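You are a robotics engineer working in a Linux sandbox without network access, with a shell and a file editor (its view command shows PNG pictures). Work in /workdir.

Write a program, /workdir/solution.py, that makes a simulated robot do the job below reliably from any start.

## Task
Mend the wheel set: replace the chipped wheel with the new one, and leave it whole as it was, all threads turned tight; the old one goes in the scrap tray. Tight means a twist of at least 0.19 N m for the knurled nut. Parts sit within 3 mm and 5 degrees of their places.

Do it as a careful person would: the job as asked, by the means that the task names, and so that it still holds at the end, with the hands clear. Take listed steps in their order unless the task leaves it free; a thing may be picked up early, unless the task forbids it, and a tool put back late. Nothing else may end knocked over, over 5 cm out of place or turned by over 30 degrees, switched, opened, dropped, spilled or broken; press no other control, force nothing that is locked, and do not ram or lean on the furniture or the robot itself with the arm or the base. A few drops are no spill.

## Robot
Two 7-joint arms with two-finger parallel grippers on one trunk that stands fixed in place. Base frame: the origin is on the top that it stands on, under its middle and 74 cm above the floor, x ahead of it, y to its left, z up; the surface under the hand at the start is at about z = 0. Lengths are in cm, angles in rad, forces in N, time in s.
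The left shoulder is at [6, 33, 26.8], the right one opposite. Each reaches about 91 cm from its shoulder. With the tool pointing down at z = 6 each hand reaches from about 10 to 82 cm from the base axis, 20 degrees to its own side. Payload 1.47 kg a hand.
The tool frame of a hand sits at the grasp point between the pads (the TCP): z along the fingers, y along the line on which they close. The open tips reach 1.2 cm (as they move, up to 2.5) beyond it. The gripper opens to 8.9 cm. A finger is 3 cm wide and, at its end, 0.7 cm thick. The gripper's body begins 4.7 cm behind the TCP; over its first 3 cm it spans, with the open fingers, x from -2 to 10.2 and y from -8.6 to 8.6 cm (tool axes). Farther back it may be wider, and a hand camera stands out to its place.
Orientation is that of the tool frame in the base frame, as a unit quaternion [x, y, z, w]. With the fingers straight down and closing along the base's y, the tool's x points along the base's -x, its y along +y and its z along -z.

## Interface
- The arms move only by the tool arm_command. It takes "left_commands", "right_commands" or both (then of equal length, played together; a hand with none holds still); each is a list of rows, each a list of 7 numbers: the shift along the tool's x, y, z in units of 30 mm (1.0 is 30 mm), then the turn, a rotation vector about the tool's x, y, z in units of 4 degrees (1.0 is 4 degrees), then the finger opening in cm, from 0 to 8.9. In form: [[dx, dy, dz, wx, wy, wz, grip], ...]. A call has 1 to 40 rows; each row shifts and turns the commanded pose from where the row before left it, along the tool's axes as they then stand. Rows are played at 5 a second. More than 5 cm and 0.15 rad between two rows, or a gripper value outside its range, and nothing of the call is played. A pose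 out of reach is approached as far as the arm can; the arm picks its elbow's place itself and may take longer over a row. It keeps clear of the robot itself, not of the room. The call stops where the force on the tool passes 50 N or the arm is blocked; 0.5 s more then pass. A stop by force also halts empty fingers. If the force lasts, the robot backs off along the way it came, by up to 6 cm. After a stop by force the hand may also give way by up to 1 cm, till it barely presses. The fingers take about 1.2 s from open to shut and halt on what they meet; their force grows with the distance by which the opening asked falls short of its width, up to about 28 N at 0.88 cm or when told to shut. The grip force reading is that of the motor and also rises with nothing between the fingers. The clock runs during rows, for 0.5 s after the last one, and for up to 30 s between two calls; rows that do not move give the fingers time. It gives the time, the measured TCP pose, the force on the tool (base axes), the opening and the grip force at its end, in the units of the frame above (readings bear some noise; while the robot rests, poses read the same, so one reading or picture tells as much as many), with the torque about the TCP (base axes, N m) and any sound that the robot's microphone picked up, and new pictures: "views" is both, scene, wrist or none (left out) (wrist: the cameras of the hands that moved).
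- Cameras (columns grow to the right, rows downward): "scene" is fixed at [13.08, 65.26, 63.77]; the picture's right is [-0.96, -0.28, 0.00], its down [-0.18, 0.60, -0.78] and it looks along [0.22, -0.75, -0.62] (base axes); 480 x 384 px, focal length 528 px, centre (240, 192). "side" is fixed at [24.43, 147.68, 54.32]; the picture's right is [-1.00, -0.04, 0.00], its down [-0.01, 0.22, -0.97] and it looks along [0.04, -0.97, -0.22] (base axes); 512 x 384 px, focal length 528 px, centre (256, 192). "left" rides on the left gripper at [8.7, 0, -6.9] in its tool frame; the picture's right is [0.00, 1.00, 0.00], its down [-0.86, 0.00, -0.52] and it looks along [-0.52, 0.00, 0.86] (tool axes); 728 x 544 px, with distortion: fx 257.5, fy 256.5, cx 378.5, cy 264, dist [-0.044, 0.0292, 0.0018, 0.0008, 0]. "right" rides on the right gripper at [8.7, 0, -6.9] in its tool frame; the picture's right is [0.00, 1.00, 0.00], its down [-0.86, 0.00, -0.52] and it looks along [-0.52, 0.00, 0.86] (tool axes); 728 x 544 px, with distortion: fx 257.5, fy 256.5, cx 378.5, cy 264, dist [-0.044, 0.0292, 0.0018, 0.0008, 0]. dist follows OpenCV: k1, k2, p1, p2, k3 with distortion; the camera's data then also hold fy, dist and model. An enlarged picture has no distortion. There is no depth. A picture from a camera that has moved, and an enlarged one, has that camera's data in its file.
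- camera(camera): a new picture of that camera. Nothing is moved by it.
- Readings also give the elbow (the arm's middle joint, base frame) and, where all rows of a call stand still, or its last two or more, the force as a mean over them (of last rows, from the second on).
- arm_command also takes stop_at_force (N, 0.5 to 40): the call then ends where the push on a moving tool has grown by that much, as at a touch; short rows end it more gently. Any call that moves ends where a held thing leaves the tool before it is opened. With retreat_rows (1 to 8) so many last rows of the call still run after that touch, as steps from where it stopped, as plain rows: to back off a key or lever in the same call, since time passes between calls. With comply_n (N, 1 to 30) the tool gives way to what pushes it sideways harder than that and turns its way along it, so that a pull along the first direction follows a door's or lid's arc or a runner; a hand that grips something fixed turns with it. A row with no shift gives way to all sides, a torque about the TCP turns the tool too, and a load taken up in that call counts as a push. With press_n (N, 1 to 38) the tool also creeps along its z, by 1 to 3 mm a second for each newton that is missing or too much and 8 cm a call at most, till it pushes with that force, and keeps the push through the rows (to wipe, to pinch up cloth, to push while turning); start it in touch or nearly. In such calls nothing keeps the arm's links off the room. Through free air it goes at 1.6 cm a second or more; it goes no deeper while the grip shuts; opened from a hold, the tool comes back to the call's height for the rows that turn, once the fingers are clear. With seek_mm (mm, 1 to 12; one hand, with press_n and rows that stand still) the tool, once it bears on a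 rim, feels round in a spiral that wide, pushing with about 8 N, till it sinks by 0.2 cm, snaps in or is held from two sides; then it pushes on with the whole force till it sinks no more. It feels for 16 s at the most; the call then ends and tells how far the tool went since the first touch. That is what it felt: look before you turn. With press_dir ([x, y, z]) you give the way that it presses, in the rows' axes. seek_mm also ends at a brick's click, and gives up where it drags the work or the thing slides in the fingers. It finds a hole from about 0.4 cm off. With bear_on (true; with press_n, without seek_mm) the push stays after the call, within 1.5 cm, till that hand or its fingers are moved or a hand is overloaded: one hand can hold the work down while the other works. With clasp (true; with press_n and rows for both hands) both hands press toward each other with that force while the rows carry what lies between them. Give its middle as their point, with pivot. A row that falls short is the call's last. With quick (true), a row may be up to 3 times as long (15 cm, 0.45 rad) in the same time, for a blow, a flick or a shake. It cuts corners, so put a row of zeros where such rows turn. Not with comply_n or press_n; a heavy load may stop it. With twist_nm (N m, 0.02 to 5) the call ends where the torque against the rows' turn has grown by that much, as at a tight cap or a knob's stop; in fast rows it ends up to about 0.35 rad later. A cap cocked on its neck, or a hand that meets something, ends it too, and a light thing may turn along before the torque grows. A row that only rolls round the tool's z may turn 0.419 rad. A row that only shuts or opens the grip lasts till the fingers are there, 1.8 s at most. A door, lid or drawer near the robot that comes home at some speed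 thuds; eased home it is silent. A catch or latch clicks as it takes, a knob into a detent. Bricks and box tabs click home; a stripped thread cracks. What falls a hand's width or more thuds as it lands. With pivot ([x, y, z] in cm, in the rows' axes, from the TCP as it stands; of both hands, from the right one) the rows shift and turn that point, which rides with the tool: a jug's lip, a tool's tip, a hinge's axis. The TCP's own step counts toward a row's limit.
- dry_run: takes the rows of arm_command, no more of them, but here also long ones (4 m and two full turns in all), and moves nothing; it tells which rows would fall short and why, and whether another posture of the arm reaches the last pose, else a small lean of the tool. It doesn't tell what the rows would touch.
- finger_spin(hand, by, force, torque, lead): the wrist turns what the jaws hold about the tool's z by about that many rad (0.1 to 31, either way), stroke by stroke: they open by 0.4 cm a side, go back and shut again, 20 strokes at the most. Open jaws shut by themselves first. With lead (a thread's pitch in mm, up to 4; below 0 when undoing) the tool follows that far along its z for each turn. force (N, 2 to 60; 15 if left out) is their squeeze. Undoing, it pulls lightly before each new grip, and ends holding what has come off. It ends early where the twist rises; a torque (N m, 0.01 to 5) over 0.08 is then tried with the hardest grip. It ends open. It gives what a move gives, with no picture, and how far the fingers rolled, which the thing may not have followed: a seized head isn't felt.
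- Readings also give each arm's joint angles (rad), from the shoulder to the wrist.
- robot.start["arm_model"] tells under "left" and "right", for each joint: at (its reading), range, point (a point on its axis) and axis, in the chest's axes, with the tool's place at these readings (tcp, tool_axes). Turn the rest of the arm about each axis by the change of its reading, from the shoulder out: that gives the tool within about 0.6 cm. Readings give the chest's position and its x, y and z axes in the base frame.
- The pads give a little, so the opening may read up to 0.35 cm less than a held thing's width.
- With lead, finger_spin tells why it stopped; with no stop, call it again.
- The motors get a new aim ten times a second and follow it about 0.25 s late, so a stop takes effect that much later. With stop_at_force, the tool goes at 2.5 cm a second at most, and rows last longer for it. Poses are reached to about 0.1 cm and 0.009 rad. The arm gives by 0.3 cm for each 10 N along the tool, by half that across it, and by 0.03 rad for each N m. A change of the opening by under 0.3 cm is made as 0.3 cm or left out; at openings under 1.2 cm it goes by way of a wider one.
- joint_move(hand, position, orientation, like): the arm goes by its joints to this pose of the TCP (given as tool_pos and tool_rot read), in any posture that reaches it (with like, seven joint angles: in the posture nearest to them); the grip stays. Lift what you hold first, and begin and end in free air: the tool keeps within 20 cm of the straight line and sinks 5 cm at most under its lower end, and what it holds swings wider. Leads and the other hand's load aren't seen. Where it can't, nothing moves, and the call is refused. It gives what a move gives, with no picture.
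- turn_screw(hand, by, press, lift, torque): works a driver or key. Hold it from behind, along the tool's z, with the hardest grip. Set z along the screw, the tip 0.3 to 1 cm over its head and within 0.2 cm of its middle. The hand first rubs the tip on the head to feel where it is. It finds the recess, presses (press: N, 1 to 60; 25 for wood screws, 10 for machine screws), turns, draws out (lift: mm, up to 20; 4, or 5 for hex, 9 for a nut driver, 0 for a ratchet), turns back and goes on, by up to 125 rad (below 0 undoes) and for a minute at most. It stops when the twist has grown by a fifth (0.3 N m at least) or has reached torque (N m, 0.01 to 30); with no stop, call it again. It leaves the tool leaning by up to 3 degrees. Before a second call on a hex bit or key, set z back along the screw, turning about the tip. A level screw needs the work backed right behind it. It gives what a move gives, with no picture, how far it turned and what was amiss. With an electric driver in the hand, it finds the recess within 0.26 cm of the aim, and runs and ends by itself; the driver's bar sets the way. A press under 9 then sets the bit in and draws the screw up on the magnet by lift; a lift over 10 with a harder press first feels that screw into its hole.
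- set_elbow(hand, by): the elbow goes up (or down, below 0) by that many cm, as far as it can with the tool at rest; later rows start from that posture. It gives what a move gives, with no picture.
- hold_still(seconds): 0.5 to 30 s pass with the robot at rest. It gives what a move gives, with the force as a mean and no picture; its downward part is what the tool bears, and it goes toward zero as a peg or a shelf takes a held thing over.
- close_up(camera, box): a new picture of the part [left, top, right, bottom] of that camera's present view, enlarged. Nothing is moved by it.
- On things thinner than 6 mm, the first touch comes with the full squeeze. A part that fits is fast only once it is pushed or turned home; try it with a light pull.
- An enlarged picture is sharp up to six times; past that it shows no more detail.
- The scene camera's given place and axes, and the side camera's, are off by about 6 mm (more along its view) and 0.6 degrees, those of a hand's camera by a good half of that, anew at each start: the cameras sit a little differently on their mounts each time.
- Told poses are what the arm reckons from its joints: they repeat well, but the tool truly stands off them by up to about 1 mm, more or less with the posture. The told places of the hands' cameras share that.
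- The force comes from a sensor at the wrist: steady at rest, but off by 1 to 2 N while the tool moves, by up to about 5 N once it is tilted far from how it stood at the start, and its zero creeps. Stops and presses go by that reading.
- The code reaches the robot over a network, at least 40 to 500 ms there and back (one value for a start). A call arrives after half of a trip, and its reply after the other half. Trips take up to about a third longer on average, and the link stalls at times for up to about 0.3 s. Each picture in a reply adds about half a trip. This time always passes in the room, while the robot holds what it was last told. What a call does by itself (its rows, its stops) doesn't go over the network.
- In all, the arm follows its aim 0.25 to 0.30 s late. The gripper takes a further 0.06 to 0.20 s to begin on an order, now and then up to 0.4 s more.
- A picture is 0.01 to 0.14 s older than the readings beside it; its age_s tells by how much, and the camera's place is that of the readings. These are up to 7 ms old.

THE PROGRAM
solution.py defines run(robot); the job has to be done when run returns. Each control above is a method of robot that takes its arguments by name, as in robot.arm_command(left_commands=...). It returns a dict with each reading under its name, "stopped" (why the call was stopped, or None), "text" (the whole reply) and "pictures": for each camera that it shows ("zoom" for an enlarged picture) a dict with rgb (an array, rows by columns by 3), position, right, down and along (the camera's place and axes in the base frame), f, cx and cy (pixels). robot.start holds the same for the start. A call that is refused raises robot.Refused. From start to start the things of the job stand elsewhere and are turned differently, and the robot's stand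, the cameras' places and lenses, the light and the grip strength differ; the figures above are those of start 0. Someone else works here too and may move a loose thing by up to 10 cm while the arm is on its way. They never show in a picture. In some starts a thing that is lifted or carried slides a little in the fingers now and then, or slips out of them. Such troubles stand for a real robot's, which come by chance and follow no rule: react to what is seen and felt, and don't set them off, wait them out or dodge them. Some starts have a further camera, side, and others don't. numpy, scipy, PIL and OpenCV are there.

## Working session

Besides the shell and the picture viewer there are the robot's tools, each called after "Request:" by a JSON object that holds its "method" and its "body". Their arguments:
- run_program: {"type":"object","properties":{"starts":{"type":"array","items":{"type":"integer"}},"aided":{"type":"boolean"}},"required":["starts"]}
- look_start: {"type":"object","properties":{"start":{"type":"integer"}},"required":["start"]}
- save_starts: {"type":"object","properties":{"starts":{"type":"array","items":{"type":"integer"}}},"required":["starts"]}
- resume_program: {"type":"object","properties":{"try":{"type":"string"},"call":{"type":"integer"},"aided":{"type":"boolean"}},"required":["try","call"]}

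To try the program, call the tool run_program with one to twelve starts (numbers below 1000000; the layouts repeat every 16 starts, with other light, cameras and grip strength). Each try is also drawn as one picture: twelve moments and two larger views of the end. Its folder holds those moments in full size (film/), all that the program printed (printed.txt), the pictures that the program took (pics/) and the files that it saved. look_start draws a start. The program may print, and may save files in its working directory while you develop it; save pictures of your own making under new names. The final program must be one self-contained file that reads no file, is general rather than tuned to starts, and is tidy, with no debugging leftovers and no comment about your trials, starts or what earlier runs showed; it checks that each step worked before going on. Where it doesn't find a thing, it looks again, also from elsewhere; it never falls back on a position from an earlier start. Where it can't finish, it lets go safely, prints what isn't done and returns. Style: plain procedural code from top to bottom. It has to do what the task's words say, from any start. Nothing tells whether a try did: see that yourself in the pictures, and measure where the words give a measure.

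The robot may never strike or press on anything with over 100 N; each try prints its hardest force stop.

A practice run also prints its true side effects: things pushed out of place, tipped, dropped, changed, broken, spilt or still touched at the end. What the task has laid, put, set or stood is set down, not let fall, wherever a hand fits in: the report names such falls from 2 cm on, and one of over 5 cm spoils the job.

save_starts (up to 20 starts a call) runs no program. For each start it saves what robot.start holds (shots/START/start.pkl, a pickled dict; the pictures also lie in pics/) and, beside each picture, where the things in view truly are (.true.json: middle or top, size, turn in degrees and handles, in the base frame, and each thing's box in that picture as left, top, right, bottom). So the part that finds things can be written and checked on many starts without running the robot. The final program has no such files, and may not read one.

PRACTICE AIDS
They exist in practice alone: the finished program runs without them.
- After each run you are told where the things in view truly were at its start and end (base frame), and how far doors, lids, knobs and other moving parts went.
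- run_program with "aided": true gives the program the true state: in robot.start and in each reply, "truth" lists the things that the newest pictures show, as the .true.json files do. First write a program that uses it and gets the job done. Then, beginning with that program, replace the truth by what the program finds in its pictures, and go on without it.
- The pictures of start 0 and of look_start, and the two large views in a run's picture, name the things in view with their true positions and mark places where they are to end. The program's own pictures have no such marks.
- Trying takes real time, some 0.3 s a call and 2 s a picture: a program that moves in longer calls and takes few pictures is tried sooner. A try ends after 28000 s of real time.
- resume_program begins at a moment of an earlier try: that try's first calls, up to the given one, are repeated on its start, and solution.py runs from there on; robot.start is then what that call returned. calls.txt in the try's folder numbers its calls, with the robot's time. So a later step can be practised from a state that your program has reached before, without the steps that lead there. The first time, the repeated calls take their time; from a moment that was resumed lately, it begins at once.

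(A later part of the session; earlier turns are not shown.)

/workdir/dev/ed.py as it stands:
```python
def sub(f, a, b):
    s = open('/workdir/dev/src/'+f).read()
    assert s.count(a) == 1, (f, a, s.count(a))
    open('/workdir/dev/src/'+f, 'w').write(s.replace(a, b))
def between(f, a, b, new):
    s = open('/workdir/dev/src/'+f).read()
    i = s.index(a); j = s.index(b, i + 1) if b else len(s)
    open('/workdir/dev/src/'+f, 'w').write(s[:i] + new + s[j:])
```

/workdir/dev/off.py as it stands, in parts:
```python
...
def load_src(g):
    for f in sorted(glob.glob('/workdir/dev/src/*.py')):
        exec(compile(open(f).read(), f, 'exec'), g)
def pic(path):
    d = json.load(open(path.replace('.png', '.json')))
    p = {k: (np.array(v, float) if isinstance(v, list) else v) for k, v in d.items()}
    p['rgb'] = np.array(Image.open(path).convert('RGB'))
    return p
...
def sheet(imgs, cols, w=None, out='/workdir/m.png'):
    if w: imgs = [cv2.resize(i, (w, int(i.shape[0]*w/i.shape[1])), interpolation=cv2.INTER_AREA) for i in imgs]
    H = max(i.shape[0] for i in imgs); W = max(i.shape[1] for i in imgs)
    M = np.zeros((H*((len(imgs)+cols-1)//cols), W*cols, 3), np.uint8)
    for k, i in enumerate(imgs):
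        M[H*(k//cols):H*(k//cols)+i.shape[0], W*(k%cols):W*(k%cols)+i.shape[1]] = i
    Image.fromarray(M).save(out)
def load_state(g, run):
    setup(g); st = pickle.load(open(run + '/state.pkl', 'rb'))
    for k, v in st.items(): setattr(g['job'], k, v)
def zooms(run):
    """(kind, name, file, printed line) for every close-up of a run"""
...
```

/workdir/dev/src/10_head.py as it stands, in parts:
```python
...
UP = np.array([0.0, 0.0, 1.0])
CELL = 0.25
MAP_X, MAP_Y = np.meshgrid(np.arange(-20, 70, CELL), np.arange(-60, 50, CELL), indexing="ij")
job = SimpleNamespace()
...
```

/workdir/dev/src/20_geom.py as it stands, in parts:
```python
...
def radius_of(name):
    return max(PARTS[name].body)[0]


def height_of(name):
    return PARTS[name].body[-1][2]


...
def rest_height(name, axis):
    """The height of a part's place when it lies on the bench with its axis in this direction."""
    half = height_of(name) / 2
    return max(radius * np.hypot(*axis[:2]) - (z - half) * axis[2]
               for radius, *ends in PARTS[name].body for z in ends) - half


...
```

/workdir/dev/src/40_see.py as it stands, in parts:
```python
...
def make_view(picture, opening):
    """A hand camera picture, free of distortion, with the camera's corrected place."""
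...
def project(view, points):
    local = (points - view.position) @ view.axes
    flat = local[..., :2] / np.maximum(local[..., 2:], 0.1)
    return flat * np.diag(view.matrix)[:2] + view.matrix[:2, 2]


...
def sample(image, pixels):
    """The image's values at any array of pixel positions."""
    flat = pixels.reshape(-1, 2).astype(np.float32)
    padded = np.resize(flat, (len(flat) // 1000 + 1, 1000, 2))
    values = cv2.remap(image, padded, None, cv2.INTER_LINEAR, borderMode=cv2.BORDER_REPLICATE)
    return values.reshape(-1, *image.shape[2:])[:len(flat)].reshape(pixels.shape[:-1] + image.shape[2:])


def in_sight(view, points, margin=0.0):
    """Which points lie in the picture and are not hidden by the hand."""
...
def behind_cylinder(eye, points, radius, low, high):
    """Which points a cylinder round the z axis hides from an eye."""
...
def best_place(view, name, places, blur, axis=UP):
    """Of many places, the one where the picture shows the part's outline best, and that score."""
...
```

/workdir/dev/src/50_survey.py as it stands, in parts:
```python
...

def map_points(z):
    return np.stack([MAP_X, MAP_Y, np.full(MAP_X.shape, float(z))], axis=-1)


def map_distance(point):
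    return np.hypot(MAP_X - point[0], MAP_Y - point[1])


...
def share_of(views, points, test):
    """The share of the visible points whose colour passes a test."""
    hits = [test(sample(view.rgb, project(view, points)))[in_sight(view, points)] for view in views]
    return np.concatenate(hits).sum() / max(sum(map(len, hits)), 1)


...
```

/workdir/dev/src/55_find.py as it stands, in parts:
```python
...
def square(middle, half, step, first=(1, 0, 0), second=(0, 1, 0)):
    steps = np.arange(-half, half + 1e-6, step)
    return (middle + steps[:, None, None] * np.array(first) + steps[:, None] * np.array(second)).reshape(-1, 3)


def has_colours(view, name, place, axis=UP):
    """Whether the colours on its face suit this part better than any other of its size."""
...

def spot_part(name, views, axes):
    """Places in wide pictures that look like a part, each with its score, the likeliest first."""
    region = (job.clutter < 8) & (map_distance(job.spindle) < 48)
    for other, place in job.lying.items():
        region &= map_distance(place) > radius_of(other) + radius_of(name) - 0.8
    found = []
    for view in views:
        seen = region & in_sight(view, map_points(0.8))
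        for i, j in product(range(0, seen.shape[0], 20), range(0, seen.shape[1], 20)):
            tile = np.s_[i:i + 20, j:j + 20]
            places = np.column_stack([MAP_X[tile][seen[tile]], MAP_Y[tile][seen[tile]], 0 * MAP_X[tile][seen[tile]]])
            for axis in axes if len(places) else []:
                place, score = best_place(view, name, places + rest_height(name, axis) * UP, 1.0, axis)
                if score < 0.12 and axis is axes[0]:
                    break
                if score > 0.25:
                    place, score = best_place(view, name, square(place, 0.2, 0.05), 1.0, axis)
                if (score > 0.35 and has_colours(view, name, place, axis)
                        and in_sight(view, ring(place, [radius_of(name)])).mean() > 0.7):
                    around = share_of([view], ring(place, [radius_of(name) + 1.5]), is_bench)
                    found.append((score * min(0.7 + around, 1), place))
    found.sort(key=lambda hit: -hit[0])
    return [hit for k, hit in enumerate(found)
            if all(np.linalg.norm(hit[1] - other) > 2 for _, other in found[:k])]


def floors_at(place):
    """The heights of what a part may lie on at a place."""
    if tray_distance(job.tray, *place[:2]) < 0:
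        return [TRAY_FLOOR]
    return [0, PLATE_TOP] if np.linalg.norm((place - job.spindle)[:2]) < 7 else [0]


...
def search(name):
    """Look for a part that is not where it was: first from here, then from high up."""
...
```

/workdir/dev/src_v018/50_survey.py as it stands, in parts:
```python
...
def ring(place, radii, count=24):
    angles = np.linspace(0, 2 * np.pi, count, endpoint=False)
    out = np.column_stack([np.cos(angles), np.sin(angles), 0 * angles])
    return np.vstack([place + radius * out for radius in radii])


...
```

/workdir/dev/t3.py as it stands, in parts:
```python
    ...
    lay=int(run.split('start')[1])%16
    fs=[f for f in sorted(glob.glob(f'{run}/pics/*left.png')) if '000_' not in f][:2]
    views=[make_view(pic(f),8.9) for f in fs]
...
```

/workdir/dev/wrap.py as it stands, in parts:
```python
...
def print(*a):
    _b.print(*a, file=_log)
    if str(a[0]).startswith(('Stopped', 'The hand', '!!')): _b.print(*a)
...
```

```bash
cd /workdir; sed -n '147,172p' runs/019_start1/log.txt | grep "dry NO" | sed 's/.*(row/(row/' | cut -c1-60 | sort | uniq -c; grep -n "flange 1\|green wheel\|long spacer" runs/019_start1/log.txt | grep -v TRUE | cut -c1-150 | head -30; grep TRUE runs/019_start[01]/log.txt | grep "long spacer\|green" | cut -c1-120 | uniq | tail -12
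```

```text
      1 (row 19: the arm would meet the other arm; short by 3.2 cm a
      1 (row 25: the arm would meet the other arm; short by 3.0 cm a
      1 (row 28: the arm is stretched; short by 0.1 cm and 0.17
      1 (row 28: the arm is stretched; short by 0.2 cm and 
      1 (row 28: the arm is stretched; short by 0.2 cm and 0.087 rad
      1 (row 28: the arm is stretched; short by 0.3 cm 
      1 (row 28: the arm would meet the other arm; short by 4.1 cm a
      1 (row 30: the arm is stretched; short by 0.2 cm and 0.07 rad;
      1 (row 30: the arm would meet the other arm; short by 1.3 cm a
      1 (row 30: the arm would meet the other arm; short by 3.2 cm a
      1 (row 30: the arm would meet the other arm; short by 3.4 cm a
      1 (row 32: the arm would meet the other arm; short by 2.6 cm a
      1 (row 32: the arm would meet the other arm; short by 3.8 cm a
      1 (row 35: the arm would meet the other arm; short by 4.3 cm a
      1 (row 39: the arm would meet the other arm; short by 1.4 cm a
      1 (row 5: the arm would meet the other arm; short by 0.0 c
      1 (row 5: the arm would meet the other arm; short by 0.0 cm an
      1 (row 6: the arm would meet the robot's body; short by 2.1 cm
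596:== flange 1
620:!! flange 1 fell [ 15.85 -18.13  -0.01] tilt 180
629:   onspindle green wheel [ 21.03 -19.91   9.18] off [-0.01  0.08 -0.02] support 0.89 True
632:!! 545 lift_off<take_off green wheel stopped in row 15 : the held thing left the tool; the commanded pose is now the measured one
634:   trouble the green wheel slipped out of the hand
640:   onspindle green wheel [ 20.99 -19.92   9.2 ] off [-0.05  0.07 -0.  ] support 0.92 True
643:   onspindle green wheel [ 20.99 -19.92   9.2 ] off [-0.05  0.07 -0.  ] support 0.89 True
649:   gauge green wheel shift [-0.11  0.01 -0.06] world [ 0.03  0.11 -0.03] pitch 0.3 support 0.88
653:   gauge green wheel shift [ 0.02 -0.    0.03] world [-0.   -0.04 -0.01] pitch 3.0 support 0.94
655:   set_down green wheel [ 31.51 -14.06  -0.03]
660:   inspect green wheel [ 31.5  -14.04  -0.  ] axis [0. 0. 1.] ev 35.2 support 0.99 True
661:== green wheel 0
665:   inspect green wheel [ 31.51 -14.06  -0.  ] axis [-0.  0.  1.] ev 32.0 support 0.96 True
700:   inspect green wheel [14.74 -8.11  1.99] axis [-0.99 -0.02  0.12] ev -6.2 support 0.43 True
704:!! trouble green wheel the green wheel was not found
708:   onspindle long spacer [ 21.03 -19.97   7.08] off [-0.01  0.02 -0.12] support 0.98 True
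714:   gauge long spacer shift [-0.08 -0.01 -0.01] world [ 0.03  0.06 -0.05] pitch 0.3 support 0.86
718:   gauge long spacer shift [ 0.06  0.   -0.08] world [0.01 0.01 0.09] pitch 0.8 support 0.84
720:   set_down long spacer [ 30.04 -15.51   0.08]
725:   inspect long spacer [ 30.04 -15.55  -0.  ] axis [-0. -0.  1.] ev 18.5 support 0.98 True
726:== long spacer 0
730:   inspect long spacer [ 30.01 -15.54  -0.  ] axis [0. 0. 1.] ev 18.2 support 1.00 True
745:   inspect long spacer [ 28.15 -24.     0.  ] axis [-0.  0.  1.] ev 15.2 support 0.82 True
746:!! long spacer 0 fell [ 28.15 -24.     0.  ] tilt 0
750:   inspect long spacer [ 28.14 -23.93  -0.  ] axis [-0.  0.  1.] ev 18.2 support 0.97 True
757:   gauge long spacer shift [ 0.03 -0.02 -0.13] world [ 0.07 -0.02  0.11] pitch 1.2 support 0.95
762:   gauge long spacer shift [-0.02  0.01  0.01] world [-0.    0.01 -0.02] pitch 0.8 support 0.89
764:   set_down long spacer [ 30.01 -15.51   0.09]
769:   inspect long spacer [ 29.97 -15.54  -0.  ] axis [-0.  0.  1.] ev 18.0 support 0.99 True
770:== long spacer 1
runs/019_start1/log.txt:   TRUE green wheel [31.5, -14.1, 4.1] tilt 0 yaw -80.0 [3.3, 4.9]
runs/019_start1/log.txt:   TRUE green wheel [31.5, -14.1, 0.8] tilt 0 yaw -80.0 [0.0, 1.6]
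runs/019_start1/log.txt:   TRUE green wheel [19.3, -32.8, 0.8] tilt 0 yaw 85.0 [0.0, 1.6]
runs/019_start1/log.txt:   TRUE long spacer [21.0, -20.0, 8.2] tilt 0 yaw -90.0 [7.2, 9.2]
runs/019_start1/log.txt:   TRUE long spacer [21.0, -20.0, 17.6] tilt 0 yaw -89.0 [16.6, 18.6]
runs/019_start1/log.txt:   TRUE long spacer [30.0, -15.6, 4.3] tilt 1 yaw -139.0 [3.3, 5.4]
runs/019_start1/log.txt:   TRUE long spacer [30.0, -15.6, 1.0] tilt 0 yaw -139.0 [0.0, 2.0]
runs/019_start1/log.txt:   TRUE long spacer [28.1, -24.0, 1.0] tilt 0 yaw -127.0 [0.0, 2.0]
runs/019_start1/log.txt:   TRUE long spacer [28.2, -23.9, 3.5] tilt 0 yaw -127.0 [2.4, 4.5]
runs/019_start1/log.txt:   TRUE long spacer [30.0, -15.5, 4.1] tilt 0 yaw -102.0 [3.1, 5.1]
runs/019_start1/log.txt:   TRUE long spacer [29.9, -15.6, 1.0] tilt 0 yaw -102.0 [0.0, 2.0]
runs/019_start1/log.txt:   TRUE long spacer [21.8, -34.8, 1.6] tilt 90 yaw 167.0 [-0.3, 3.5]
```

```bash
cd /workdir; rm -f m.png; python3 - <<'E'
import sys
sys.path.insert(0,'dev')
from off import *
imgs=[]
for run,keys in (('runs/019_start0',['44.08  0.52','39.49','30.83','24.68 -27.4']),('runs/019_start1',['34.7  -15.08  0.39','27.57 -18.66','15.85'])):
    Z=zooms(run)
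    for k in keys:
        for z in Z:
            if k.replace('  ',' ') in ' '.join(z[3].split()) and z[0]=='inspect':
                imgs.append(np.array(Image.open(z[2]).convert('RGB'))); print(z[2]); break
for run in ('runs/019_start0','runs/019_start1'):
    fs=sorted(glob.glob(run+'/pics/*left.png'), key=lambda f:int(f.split('/')[-1].split('_')[0]))
    imgs+= [np.array(Image.open(f).convert('RGB')) for f in (fs[-3:] if run[-1]=='0' else fs[-2:])]
sheet(imgs,4,400)
E
```

```text
runs/019_start0/pics/078_zoom.png
runs/019_start0/pics/140_zoom.png
runs/019_start0/pics/158_zoom.png
runs/019_start0/pics/414_zoom.png
runs/019_start1/pics/098_zoom.png
runs/019_start1/pics/510_zoom.png
runs/019_start1/pics/587_zoom.png
```

View /workdir/m.png

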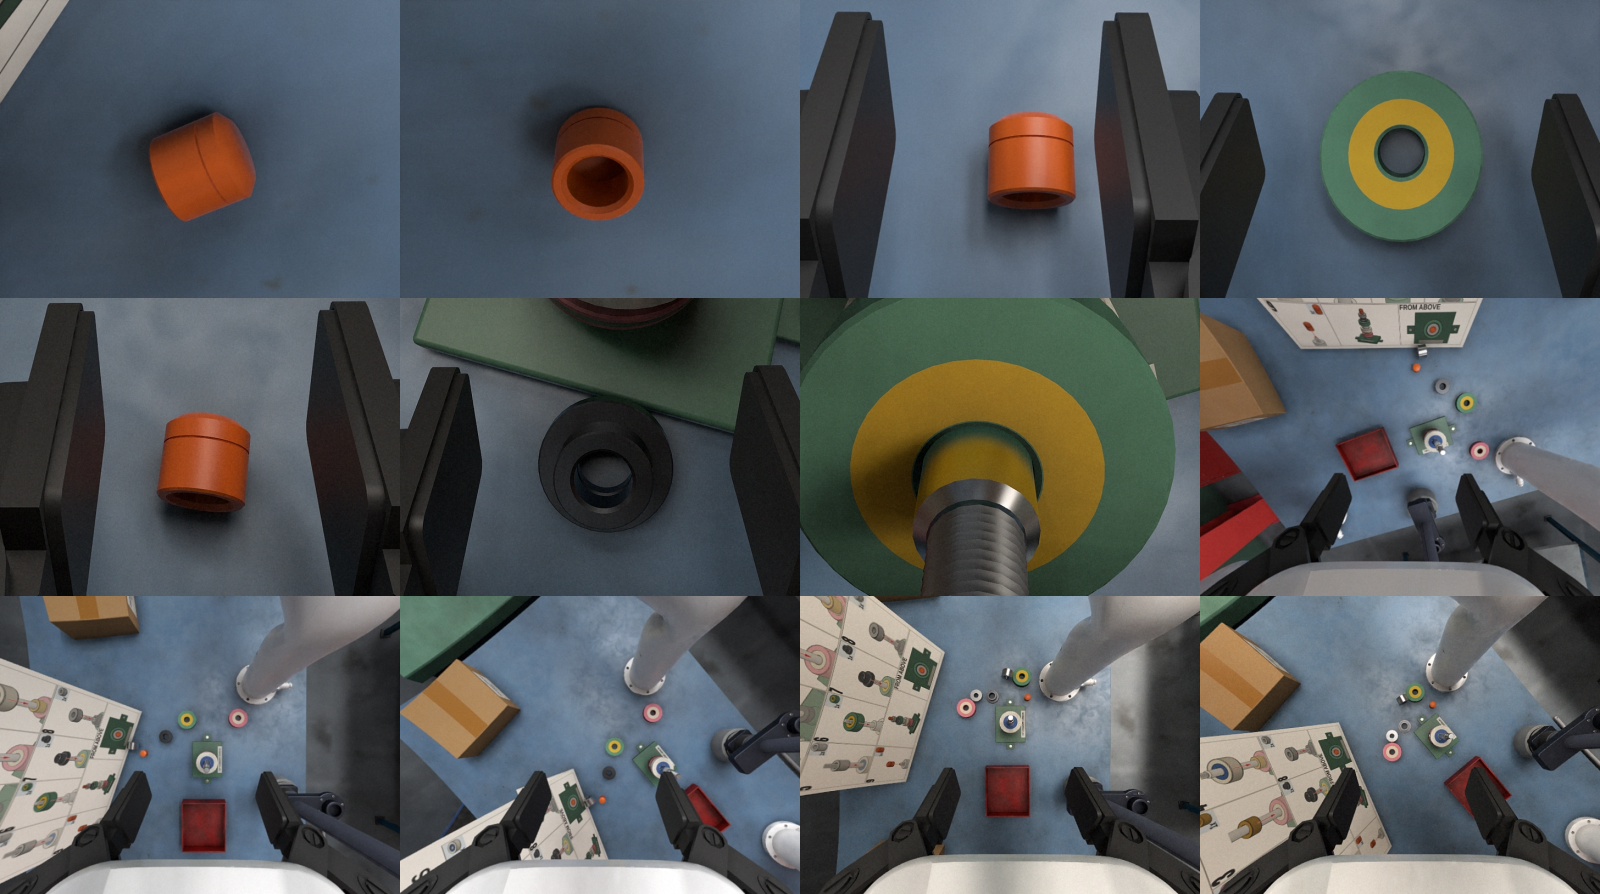

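```bash
cd /workdir/dev; python3 - <<'E'
from ed import *
between('55_find.py', 'def spot_part', 'def floors_at', '''def best_few(found, count):
    """Of (score, place) pairs, the places with the highest scores that are not next to a better one."""
    found = sorted(found, key=lambda hit: -hit[0])
    print("   ranked", [(round(float(s), 2), p.round(1).tolist()) for k, (s, p) in enumerate(found) if all(np.linalg.norm(p - o) > 2 for _, o in found[:k])][:count])  # DEV
    return [place for k, (_, place) in enumerate(found)
            if all(np.linalg.norm(place - other) > 2 for _, other in found[:k])][:count]


def room_for(name):
    """The cells of the map where a lost part may have got to."""
    region = (job.clutter < 8) & (map_distance(job.spindle) < 48)
    for other, place in job.lying.items():
        region &= map_distance(place) > radius_of(other) + radius_of(name) - 0.8
    return region


def spot_part(name, views, least, count):
    """Places in wide pictures that look like a part lying flat, the likeliest first."""
    found, region = [], room_for(name)
    for view, i, j in product(views, range(0, region.shape[0], 20), range(0, region.shape[1], 20)):
        tile = np.s_[i:i + 20, j:j + 20]
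        if not region[tile].any():
            continue
        place, score = best_place(view, name, map_points(0, tile)[region[tile]], 1.0)
        if score > 0.25:
            place, score = best_place(view, name, square(place, 0.2, 0.05), 1.0)
        if (score > least and has_colours(view, name, place)
                and in_sight(view, ring(place, [radius_of(name)])).mean() > 0.7
                and share_of([view], ring(place, [radius_of(name) + 1.5]), is_bench) > 0.3):
            found.append((score, place))
    return best_few(found, count)


def spot_changes(name, pairs, count):
    """Places of a part's size that have changed between earlier and present views, the clearest first."""
    points = map_points(1.0)
    known = [(place, radius_of(other), height_of(other) + rest_height(other, job.axis[other]))
             for other, place in job.lying.items()] + [(job.spindle + 2.8 * UP, 2.8, 10)]
    known += [(job.spindle + 12 * UP, 1.8, 4)]
    changes = []
    for before, now in pairs:
        seen = in_sight(before, points, 0.4) & in_sight(now, points, 0.4)
        for place, radius, height in known:
            seen &= ~behind_cylinder(now.position - place, map_points(0) - place, radius + 0.4, -0.5, height + 0.3)
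        old, new = [np.log(sample(cv2.GaussianBlur(view.rgb, (0, 0), 0.7), project(view, points)) + 12)
                    for view in (before, now)]
        shade = ndimage.median_filter((new - old).mean(axis=-1)[::4, ::4], 11)
        new -= cv2.resize(shade, MAP_X.shape[::-1])[..., None]
        near = np.ones((5, 5))
        change = np.maximum(np.maximum(new - cv2.dilate(old, near), cv2.erode(old, near) - new), 0).max(axis=-1)
        changes.append(np.ma.array(np.clip(change - 0.05, 0, 0.3), mask=~seen))
    change = np.ma.mean(np.ma.array(changes), axis=0).filled(0).astype(np.float32)
    size = radius_of(name) / CELL
    scores = (cv2.GaussianBlur(change, (0, 0), 0.7 * size) - cv2.GaussianBlur(change, (0, 0), 2 * size)) * room_for(name)
    peaks = (scores > 0.01) & (scores == ndimage.maximum_filter(scores, 9))
    job.dev = change  # DEV
    return best_few(list(zip(scores[peaks], map_points(0)[peaks])), count)


''')
sub('50_survey.py', '''def map_points(z):
    return np.stack([MAP_X, MAP_Y, np.full(MAP_X.shape, float(z))], axis=-1)''', '''def map_points(z, cells=np.s_[:, :]):
    return np.stack([MAP_X[cells], MAP_Y[cells], np.full(MAP_X[cells].shape, float(z))], axis=-1)''')
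E
cat > t14.py <<'E'
import sys, time, re; sys.path.insert(0,'/workdir/dev')
from off import *
load_src(globals())
imgs=[]
for run in sys.argv[1:]:
    load_state(globals(),run)
    L=open(run+'/log.txt').read().split('\n')
    fs=sorted(glob.glob(run+'/pics/*left.png'), key=lambda f:int(f.split('/')[-1].split('_')[0]))[1:]
    k=0; base=[]; cur=[]; job.lying={}; job.axis={}; name=None
    def flush(i):
        if len(cur)>=3:
            pairs=[(b,v) for b in base for v in cur[:4] if np.linalg.norm(b.position-v.position)<1]
            job.lying.pop(name,None)
            true=[l for l in L[max(i-30,0):i+12] if 'TRUE' in l][-1:]
            print(run[-8:],name,len(pairs),true and true[0][8:60]); t=time.time(); spot_changes(name,pairs,4)
            if len(imgs)<8: imgs.append(cv2.cvtColor((job.dev[::-1,::-1]*850).astype(np.uint8),cv2.COLOR_GRAY2RGB))
        cur.clear()
    for i,l in enumerate(L):
        m=re.match(r'== ([a-z ]+) \d',l)
        if m: flush(i); name=m.group(1)
        m=re.match(r'\s+inspect ([a-z ]+) \[([^]]*)\].*support (\S+)',l)
        if m and float(m.group(3))>0.72: flush(i); job.lying[m.group(1)]=np.array(m.group(2).split(),float); job.axis[m.group(1)]=UP
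        m=re.search(r"'new wheel': array\(\[([^]]*)",l)
        if l.startswith('#') and ' camera ' in l:
            v=make_view(pic(fs[k]),8.9); k+=1
            if 'survey' in l: 
                base.append(v)
                if len(base)==3: job.lying['new wheel']=spot_part('new wheel',base,0.4,1)[0]; job.axis['new wheel']=UP
            elif 'overview' in l: cur.append(v)
        if l.startswith('!! trouble'): flush(i)
sheet(imgs,4,400)
E
rm -f ../m.png; python3 t14.py ../runs/019_start0 ../runs/019_start1
```

```text
   ranked [(0.8, [11.7, -22.5, 0.0])]
9_start0 flange 3 green wheel [21.1, -10.0, 17.4] tilt 0 yaw -90.0 [16
   ranked [(0.18, [35.8, -11.2, 0.0]), (0.09, [53.2, 12.2, 0.0]), (0.06, [50.5, -3.2, 0.0]), (0.02, [59.5, 10.0, 0.0])]
9_start0 long spacer 3 []
   ranked [(0.15, [34.0, -16.5, 0.0]), (0.13, [40.5, -12.0, 0.0]), (0.11, [53.2, 12.5, 0.0]), (0.08, [51.0, 6.0, 0.0])]
   ranked [(0.82, [32.8, -25.4, 0.0])]
9_start1 nut 4 clamping flange [21.0, -20.0, 17.4] tilt 0 yaw -90.0
   ranked [(0.11, [30.0, -28.8, 0.0]), (0.01, [19.2, -29.2, 0.0])]
9_start1 long spacer 3 []
   ranked [(0.15, [17.5, -35.0, 0.0]), (0.15, [21.2, -34.5, 0.0]), (0.14, [26.8, -27.8, 0.0]), (0.11, [30.8, -29.2, 0.0])]
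```

View /workdir/m.png

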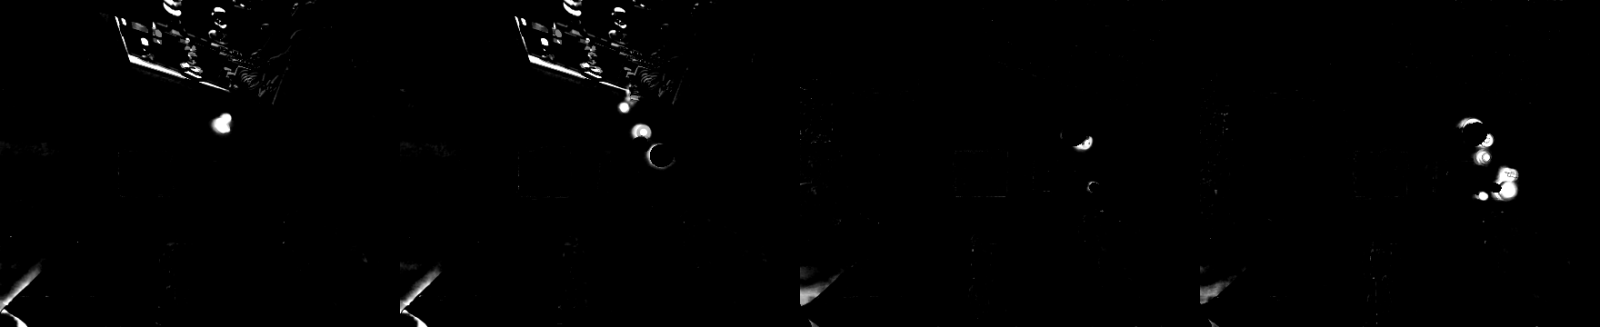

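```bash
cd /workdir; ls; ls dev dev/src; wc -l dev/src/*.py; cat dev/build.sh
```

```text
dev
m.png
pics
runs
shots
solution.py
start0
dev:
base.py
build.sh
ed.py
exp1.py
exp2.py
exp3.py
exp4.py
fk.py
good_v018.py
lg.sh
lib.py
mont.py
off.py
pp.sh
src
src_v015
src_v016
src_v018
stat.py
t1.py
t10.py
t11.py
t12.py
t13.py
t14.py
t2.py
t3.py
t4.py
t5.py
t6.py
t7.py
t8.py
t9.py
wrap.py

dev/src:
10_head.py
20_geom.py
30_move.py
40_see.py
50_survey.py
55_find.py
60_plan.py
70_hands.py
75_spindle.py
80_begin.py
90_run.py
   57 dev/src/10_head.py
   96 dev/src/20_geom.py
  129 dev/src/30_move.py
  189 dev/src/40_see.py
  218 dev/src/50_survey.py
  190 dev/src/55_find.py
  162 dev/src/60_plan.py
  155 dev/src/70_hands.py
  176 dev/src/75_spindle.py
   17 dev/src/80_begin.py
  122 dev/src/90_run.py
 1511 total
cd /workdir; cat dev/src/*.py "$@" dev/wrap.py > solution.py; python3 -m pyflakes solution.py 2>/dev/null | grep -v redefinition; python3 -c "import ast;ast.parse(open('/workdir/solution.py').read())"
```

```bash
cd /workdir; for f in $(ls dev/src/*.py | head -3); do echo "#### $f"; cat $f; done
```

```text
#### dev/src/10_head.py
"""Mend the wheel set: strip the spindle, scrap the chipped wheel, and rebuild with the new one.

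The left arm does the work and sees through its own hand camera; the right arm waits aside.
Lengths are in cm.  A hand pose is [x, y, z, heading, lean]: the TCP, the compass direction in
degrees in which the fingers point, and their lean from straight down.  The place of a part is
the point half its height below its middle, which is the middle of its underside when it is upright.
"""
from collections import namedtuple
from itertools import product
from types import SimpleNamespace

import cv2
import numpy as np
from scipy import ndimage, optimize
from scipy.spatial.transform import Rotation

# body: stacked cylinders (radius, from, to); rings: edges that show as circles (radius, height);
# colours: (radius, RGB) on a face, to tell parts of one size apart;
# seat: height of the underside on the spindle; lean: how the hand takes it there.
Part = namedtuple("Part", "body rings colours seat lean")
CAP = [(0.95, 0.0, 1.48)], [(0.95, 1.48), (0.95, 0.0), (0.6, 0.0)]
NUT = [(1.1, 0.0, 0.48), (1.8, 0.48, 1.6)], [(1.75, 1.6), (0.74, 1.6), (1.78, 0.48), (1.05, 0.0), (0.74, 0.0)]
FLANGE = [(2.0, 0.0, 0.6), (1.4, 0.6, 1.6)], [(1.36, 1.6), (0.9, 1.6), (1.4, 0.6), (1.96, 0.6), (1.96, 0.0), (0.9, 0.0)]
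WHEEL = [(2.8, 0.0, 1.6)], list(product((2.77, 1.81, 0.94), (0.0, 1.6)))
LONG, SHORT = [([(1.6, 0.0, height)], list(product((1.56, 0.9), (0.0, height)))) for height in (2.0, 1.2)]
PARTS = {
    "cap": Part(*CAP, [], 14.3, 0),
    "nut": Part(*NUT, [], 12.5, 0),
    "flange": Part(*FLANGE, [], 10.8, 45),
    "green wheel": Part(*WHEEL, [(2.3, (80, 130, 105)), (1.4, (180, 145, 40))], 9.2, 45),
    "long spacer": Part(*LONG, [(1.3, (170, 170, 175))], 7.2, 45),
    "white wheel": Part(*WHEEL, [(2.3, (175, 170, 160)), (1.4, (50, 75, 135))], 5.6, 45),
    "short spacer": Part(*SHORT, [(1.3, (190, 145, 50))], 4.4, 45),
    "chipped wheel": Part(*WHEEL, [(2.3, (135, 80, 90)), (1.4, (90, 82, 70))], 2.8, 45),
    "new wheel": Part(*WHEEL, [(2.3, (190, 100, 125)), (1.4, (190, 175, 160))], 2.8, 45),
}
ONE_WAY_UP = ("cap", "nut", "flange")
STANDS_PROUD = {"nut": 1.05, "cap": 0.15}    # over its seat, until it is turned or pressed home
SPINDLE_TOP, SPINDLE_RADIUS, PLATE_TOP = 15.4, 0.8, 1.2
THREAD_START, THREAD_RADIUS, THREAD_PITCH = 12.4, 0.6, 0.175
TIGHT, WELL_TIGHT = 0.19, 0.32    # N m
TRAY_HALF, TRAY_RIM, TRAY_FLOOR = (6.5, 7.5), 2.8, 0.4
WIDE_OPEN, WRIST_LENGTH = 8.9, 24.7
LEAST_LEAN, MOST_LEAN = -20, 65    # with which the hand keeps off the bench
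OVERVIEWS = [(28, 8, 33, -160, 30), (26, -4, 33, -20, 15), (21, -12, 33, -90, 30), (30, -22, 33, -130, 30)]

UP = np.array([0.0, 0.0, 1.0])
CELL = 0.25
MAP_X, MAP_Y = np.meshgrid(np.arange(-20, 70, CELL), np.arange(-60, 50, CELL), indexing="ij")

job = SimpleNamespace()


class Trouble(Exception):
    """A step did not work out."""


#### dev/src/20_geom.py
# ---------------------------------------------------------------- geometry

def axes_of(pose):
    """The tool's axes, as columns, at a hand pose."""
    heading, lean = np.radians(pose[3:5])
    level = np.array([np.cos(heading), np.sin(heading), 0.0])
    z = np.sin(lean) * level - np.cos(lean) * UP
    x = np.cos(lean) * level + np.sin(lean) * UP
    return np.column_stack([x, np.cross(z, x), z])


def at_height(pose, z):
    return np.array([pose[0], pose[1], z, pose[3], pose[4]])


def bearing(hand, point):
    """Compass direction from an arm's shoulder to a point."""
    shoulder = job.shoulder[hand]
    return np.degrees(np.arctan2(point[1] - shoulder[1], point[0] - shoulder[0]))


def tip_reach(opening):
    """How far the finger tips stand beyond the TCP."""
    return np.interp(opening, [0, 2, 3.2, 4, 5.6, 7, 8.9], [2.5, 2.47, 2.38, 2.3, 2.05, 1.75, 1.2])


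def radius_of(name):
    return max(PARTS[name].body)[0]


def height_of(name):
    return PARTS[name].body[-1][2]


def grip_width(name):
    return 2 * PARTS[name].body[-1][0]


def open_width(name):
    return 2 * radius_of(name) + 1.7


def to_middle(name):
    return height_of(name) / 2 * UP


def tilt_of(axis):
    return np.degrees(np.arccos(np.clip(axis[2], -1, 1)))


def rest_height(name, axis):
    """The height of a part's place when it lies on the bench with its axis in this direction."""
    half = height_of(name) / 2
    return max(radius * np.hypot(*axis[:2]) - (z - half) * axis[2]
               for radius, *ends in PARTS[name].body for z in ends) - half


def ring(place, radii, count=24):
    angles = np.linspace(0, 2 * np.pi, count, endpoint=False)
    out = np.column_stack([np.cos(angles), np.sin(angles), 0 * angles])
    return np.vstack([place + radius * out for radius in radii])


def grip_pose(name, place, heading, lean):
    """The pose that takes an upright part by its uppermost cylinder, as deep as its support allows."""
    pose = np.array([*place, heading, lean], float)
    ahead = np.array([np.cos(np.radians(heading)), np.sin(np.radians(heading)), 0.0])
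    shoulder = max([high for radius, _, high in PARTS[name].body if 2 * radius > grip_width(name)], default=0)
    rise = shoulder + 0.15 + 1.5 * abs(np.sin(np.radians(lean)))
    pose[:3] += rise * UP + 0.9 * lean / 45 * ahead - tip_reach(grip_width(name)) * axes_of(pose)[:, 2]
    return pose


def askew_pose(name, place, axis, heading, lean):
    """The pose that takes a part that is not upright across its widest cylinder."""
    radius, low, high = max(PARTS[name].body)
    middle = place + to_middle(name) + (low + high - height_of(name)) / 2 * axis
    room = middle[2] - (place[2] - rest_height(name, axis)) - 0.12
    aside = lean / 50
    depth = (room - (1.5 - abs(aside)) * abs(np.sin(np.radians(lean)))) / np.cos(np.radians(lean))
    pose = np.array([*middle, heading, lean], float)
    pose[:3] += axes_of(pose) @ [aside, 0, min(depth, 0.8) - tip_reach(2 * radius)]
    return pose


def hand_boxes(opening):
    """Boxes (low corner, high corner) in the tool frame that enclose fingers and body."""
    pad, tip = opening / 2, tip_reach(opening)
    finger = [((-1.5, pad, tip - 1.5), (1.5, pad + 0.8, tip)),
              ((-1.5, pad, tip - 4.2), (1.5, pad + 1.5, tip - 1.2)),
              ((-1.3, pad - 0.3, tip - 5.8), (1.3, pad + 2.8, tip - 4.2)),
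              ((-0.9, max(pad - 2, 0), tip - 9.5), (0.9, min(pad + 4.9, 8.8), tip - 5.8))]
    mirrored = [((a[0], -b[1], a[2]), (b[0], -a[1], b[2])) for a, b in finger]
    return np.array(finger + mirrored + [((-2.3, -4.9, -12.0), (3.0, 4.9, -4.7))])


#### dev/src/30_move.py
# ---------------------------------------------------------------- moving

def tool_now(hand="left"):
    return (np.array(job.reply[hand + "_tool_pos"], float),
            Rotation.from_quat(job.reply[hand + "_tool_rot"]).as_matrix())


def force():
    return np.array(job.reply["left_force"], float)


def twist():
    return job.reply["left_ft_torque"][2]


def waypoints(start, end, step, turn=6.5):
    count = max(np.linalg.norm(end[:3] - start[:3]) / step, np.linalg.norm(end[3:] - start[3:]) / turn, 1)
    return list(np.linspace(start, end, int(np.ceil(count)) + 1)[1:])


def rows_through(aim, poses, openings):
    """The rows of arm_command that lead from the commanded pose through these poses."""
    rows, (point, axes) = [], aim
    for pose, opening in zip(poses, np.broadcast_to(openings, len(poses))):
        turn = Rotation.from_matrix(axes.T @ axes_of(pose)).as_rotvec(degrees=True)
        rows.append(np.round([*((pose[:3] - point) @ axes / 3), *(turn / 4), opening], 7).tolist())
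        point, axes = pose[:3], axes_of(pose)
    return rows


def play(poses, openings=None, **options):
    """Run the left hand through poses and keep track of its aim.  False if it was stopped."""
    rows = rows_through(job.aim, poses, job.opening if openings is None else openings)
    job.opening = rows[-1][-1]
    for first in range(0, len(rows), 40):
        batch = poses[first:first + 40]
        job.reply = job.robot.arm_command(left_commands=rows[first:first + 40], **options)
        job.clicked |= "snap" in job.reply["text"] or "click" in job.reply["text"]
        finished = not job.reply["stopped"] and "out of reach" not in job.reply["text"]
        if finished:
            job.pose, job.aim = batch[-1], (batch[-1][:3], axes_of(batch[-1]))
        else:
            follow_stop([job.pose] + batch)
        if job.held and not grips(job.width):
            raise Trouble(f"the {job.held} slipped out of the hand")
        if not finished:
            return False
    return True


def grips(width):
    return abs(job.reply["left_opening"] - width + 0.05) < 0.35


def follow_stop(route):
    """Find how far along its route the hand got."""
    point, axes = tool_now()
    fine = np.vstack([np.linspace(a, b, 40) for a, b in zip(route, route[1:])])
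    job.pose = min(fine, key=lambda pose: np.linalg.norm(pose[:3] - point)
                   + 5 * np.linalg.norm(axes_of(pose) - axes))
    if "on the row's line" in job.reply["text"]:
        job.aim = job.pose[:3], axes_of(job.pose)
    else:
        job.aim = point, axes
        job.pose = np.array([*point, *job.pose[3:]])


def move(*targets, step=3.5, **options):
    """Go straight from target to target.  False if the hand was stopped."""
    poses = [job.pose]
    for target in targets:
        poses += waypoints(poses[-1], np.array(target, float), step)
    return play(poses[1:], **options)


def trim_aim():
    """In free air the readings show how far the record of the aim has drifted."""
    (point, axes), (aim_point, aim_axes) = tool_now(), job.aim
    turn = Rotation.from_matrix(aim_axes.T @ axes).as_rotvec()
    job.aim = (aim_point + 0.4 * (point - aim_point),
               aim_axes @ Rotation.from_rotvec(0.4 * turn).as_matrix())


def follow(route):
    """Move through free air, then bring the elbow back up if it has swung out sideways.

    False, with the hand raised a little, if the arm was stopped on its way.
    """
    route = [pose for pose, before in zip(route, [job.pose] + route) if np.abs(pose - before).max() > 1e-6]
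    if route and not move(*route):
        move(at_height(job.pose, job.pose[2] + 3))
        return False
    point, axes = tool_now()
    wrist = point - WRIST_LENGTH * axes[:, 2] - job.shoulder["left"]
    elbow = job.reply["left_elbow"] - job.shoulder["left"]
    if abs(np.cross(wrist, elbow)[2]) > 6 * np.linalg.norm(wrist[:2]):
        job.reply = job.robot.set_elbow(hand="left", by=20)
    trim_aim()
    return True


def set_fingers(opening):
    job.opening = opening
    job.reply = job.robot.arm_command(left_commands=[[0, 0, 0, 0, 0, 0, float(opening)]])


def in_reach(*targets):
    """Whether the arm can go straight from target to target, tried in as fine steps as a call allows."""
    for stretch in np.arange(1, 8, 0.5):
        poses = [pose for start, end in zip((job.pose,) + targets, targets)
                 for pose in waypoints(start, end, 3.5 * stretch, 6.5 * stretch)]
        if len(poses) <= 40:
            break
    rows = rows_through(job.aim, poses, job.opening)
    return "every row is in reach" in job.robot.dry_run(left_commands=rows)["text"]


def park_right_arm():
    """Take the right arm up and out to its own side, with its upper arm turned away from the work."""
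    point, axes = tool_now("right")
    aside = np.array([*(job.shoulder["right"][:2] + [-18, -47]), 45, -90, 0])
    lift = (aside[2] - point[2]) / 6 * UP @ axes / 3
    job.robot.arm_command(right_commands=[[*lift, 0, 0, 0, WIDE_OPEN]] * 6)
    job.reply = job.robot.joint_move(hand="right", position=aside[:3].tolist(),
                                     orientation=Rotation.from_matrix(axes_of(aside)).as_quat().tolist(),
                                     like=[-2.85, 0.57, 1.54, 1.1, -0.62, 1.94, 0.0])
    print("   parked", job.reply["right_joint angles"], job.reply["right_tool_pos"])  # DEV
```

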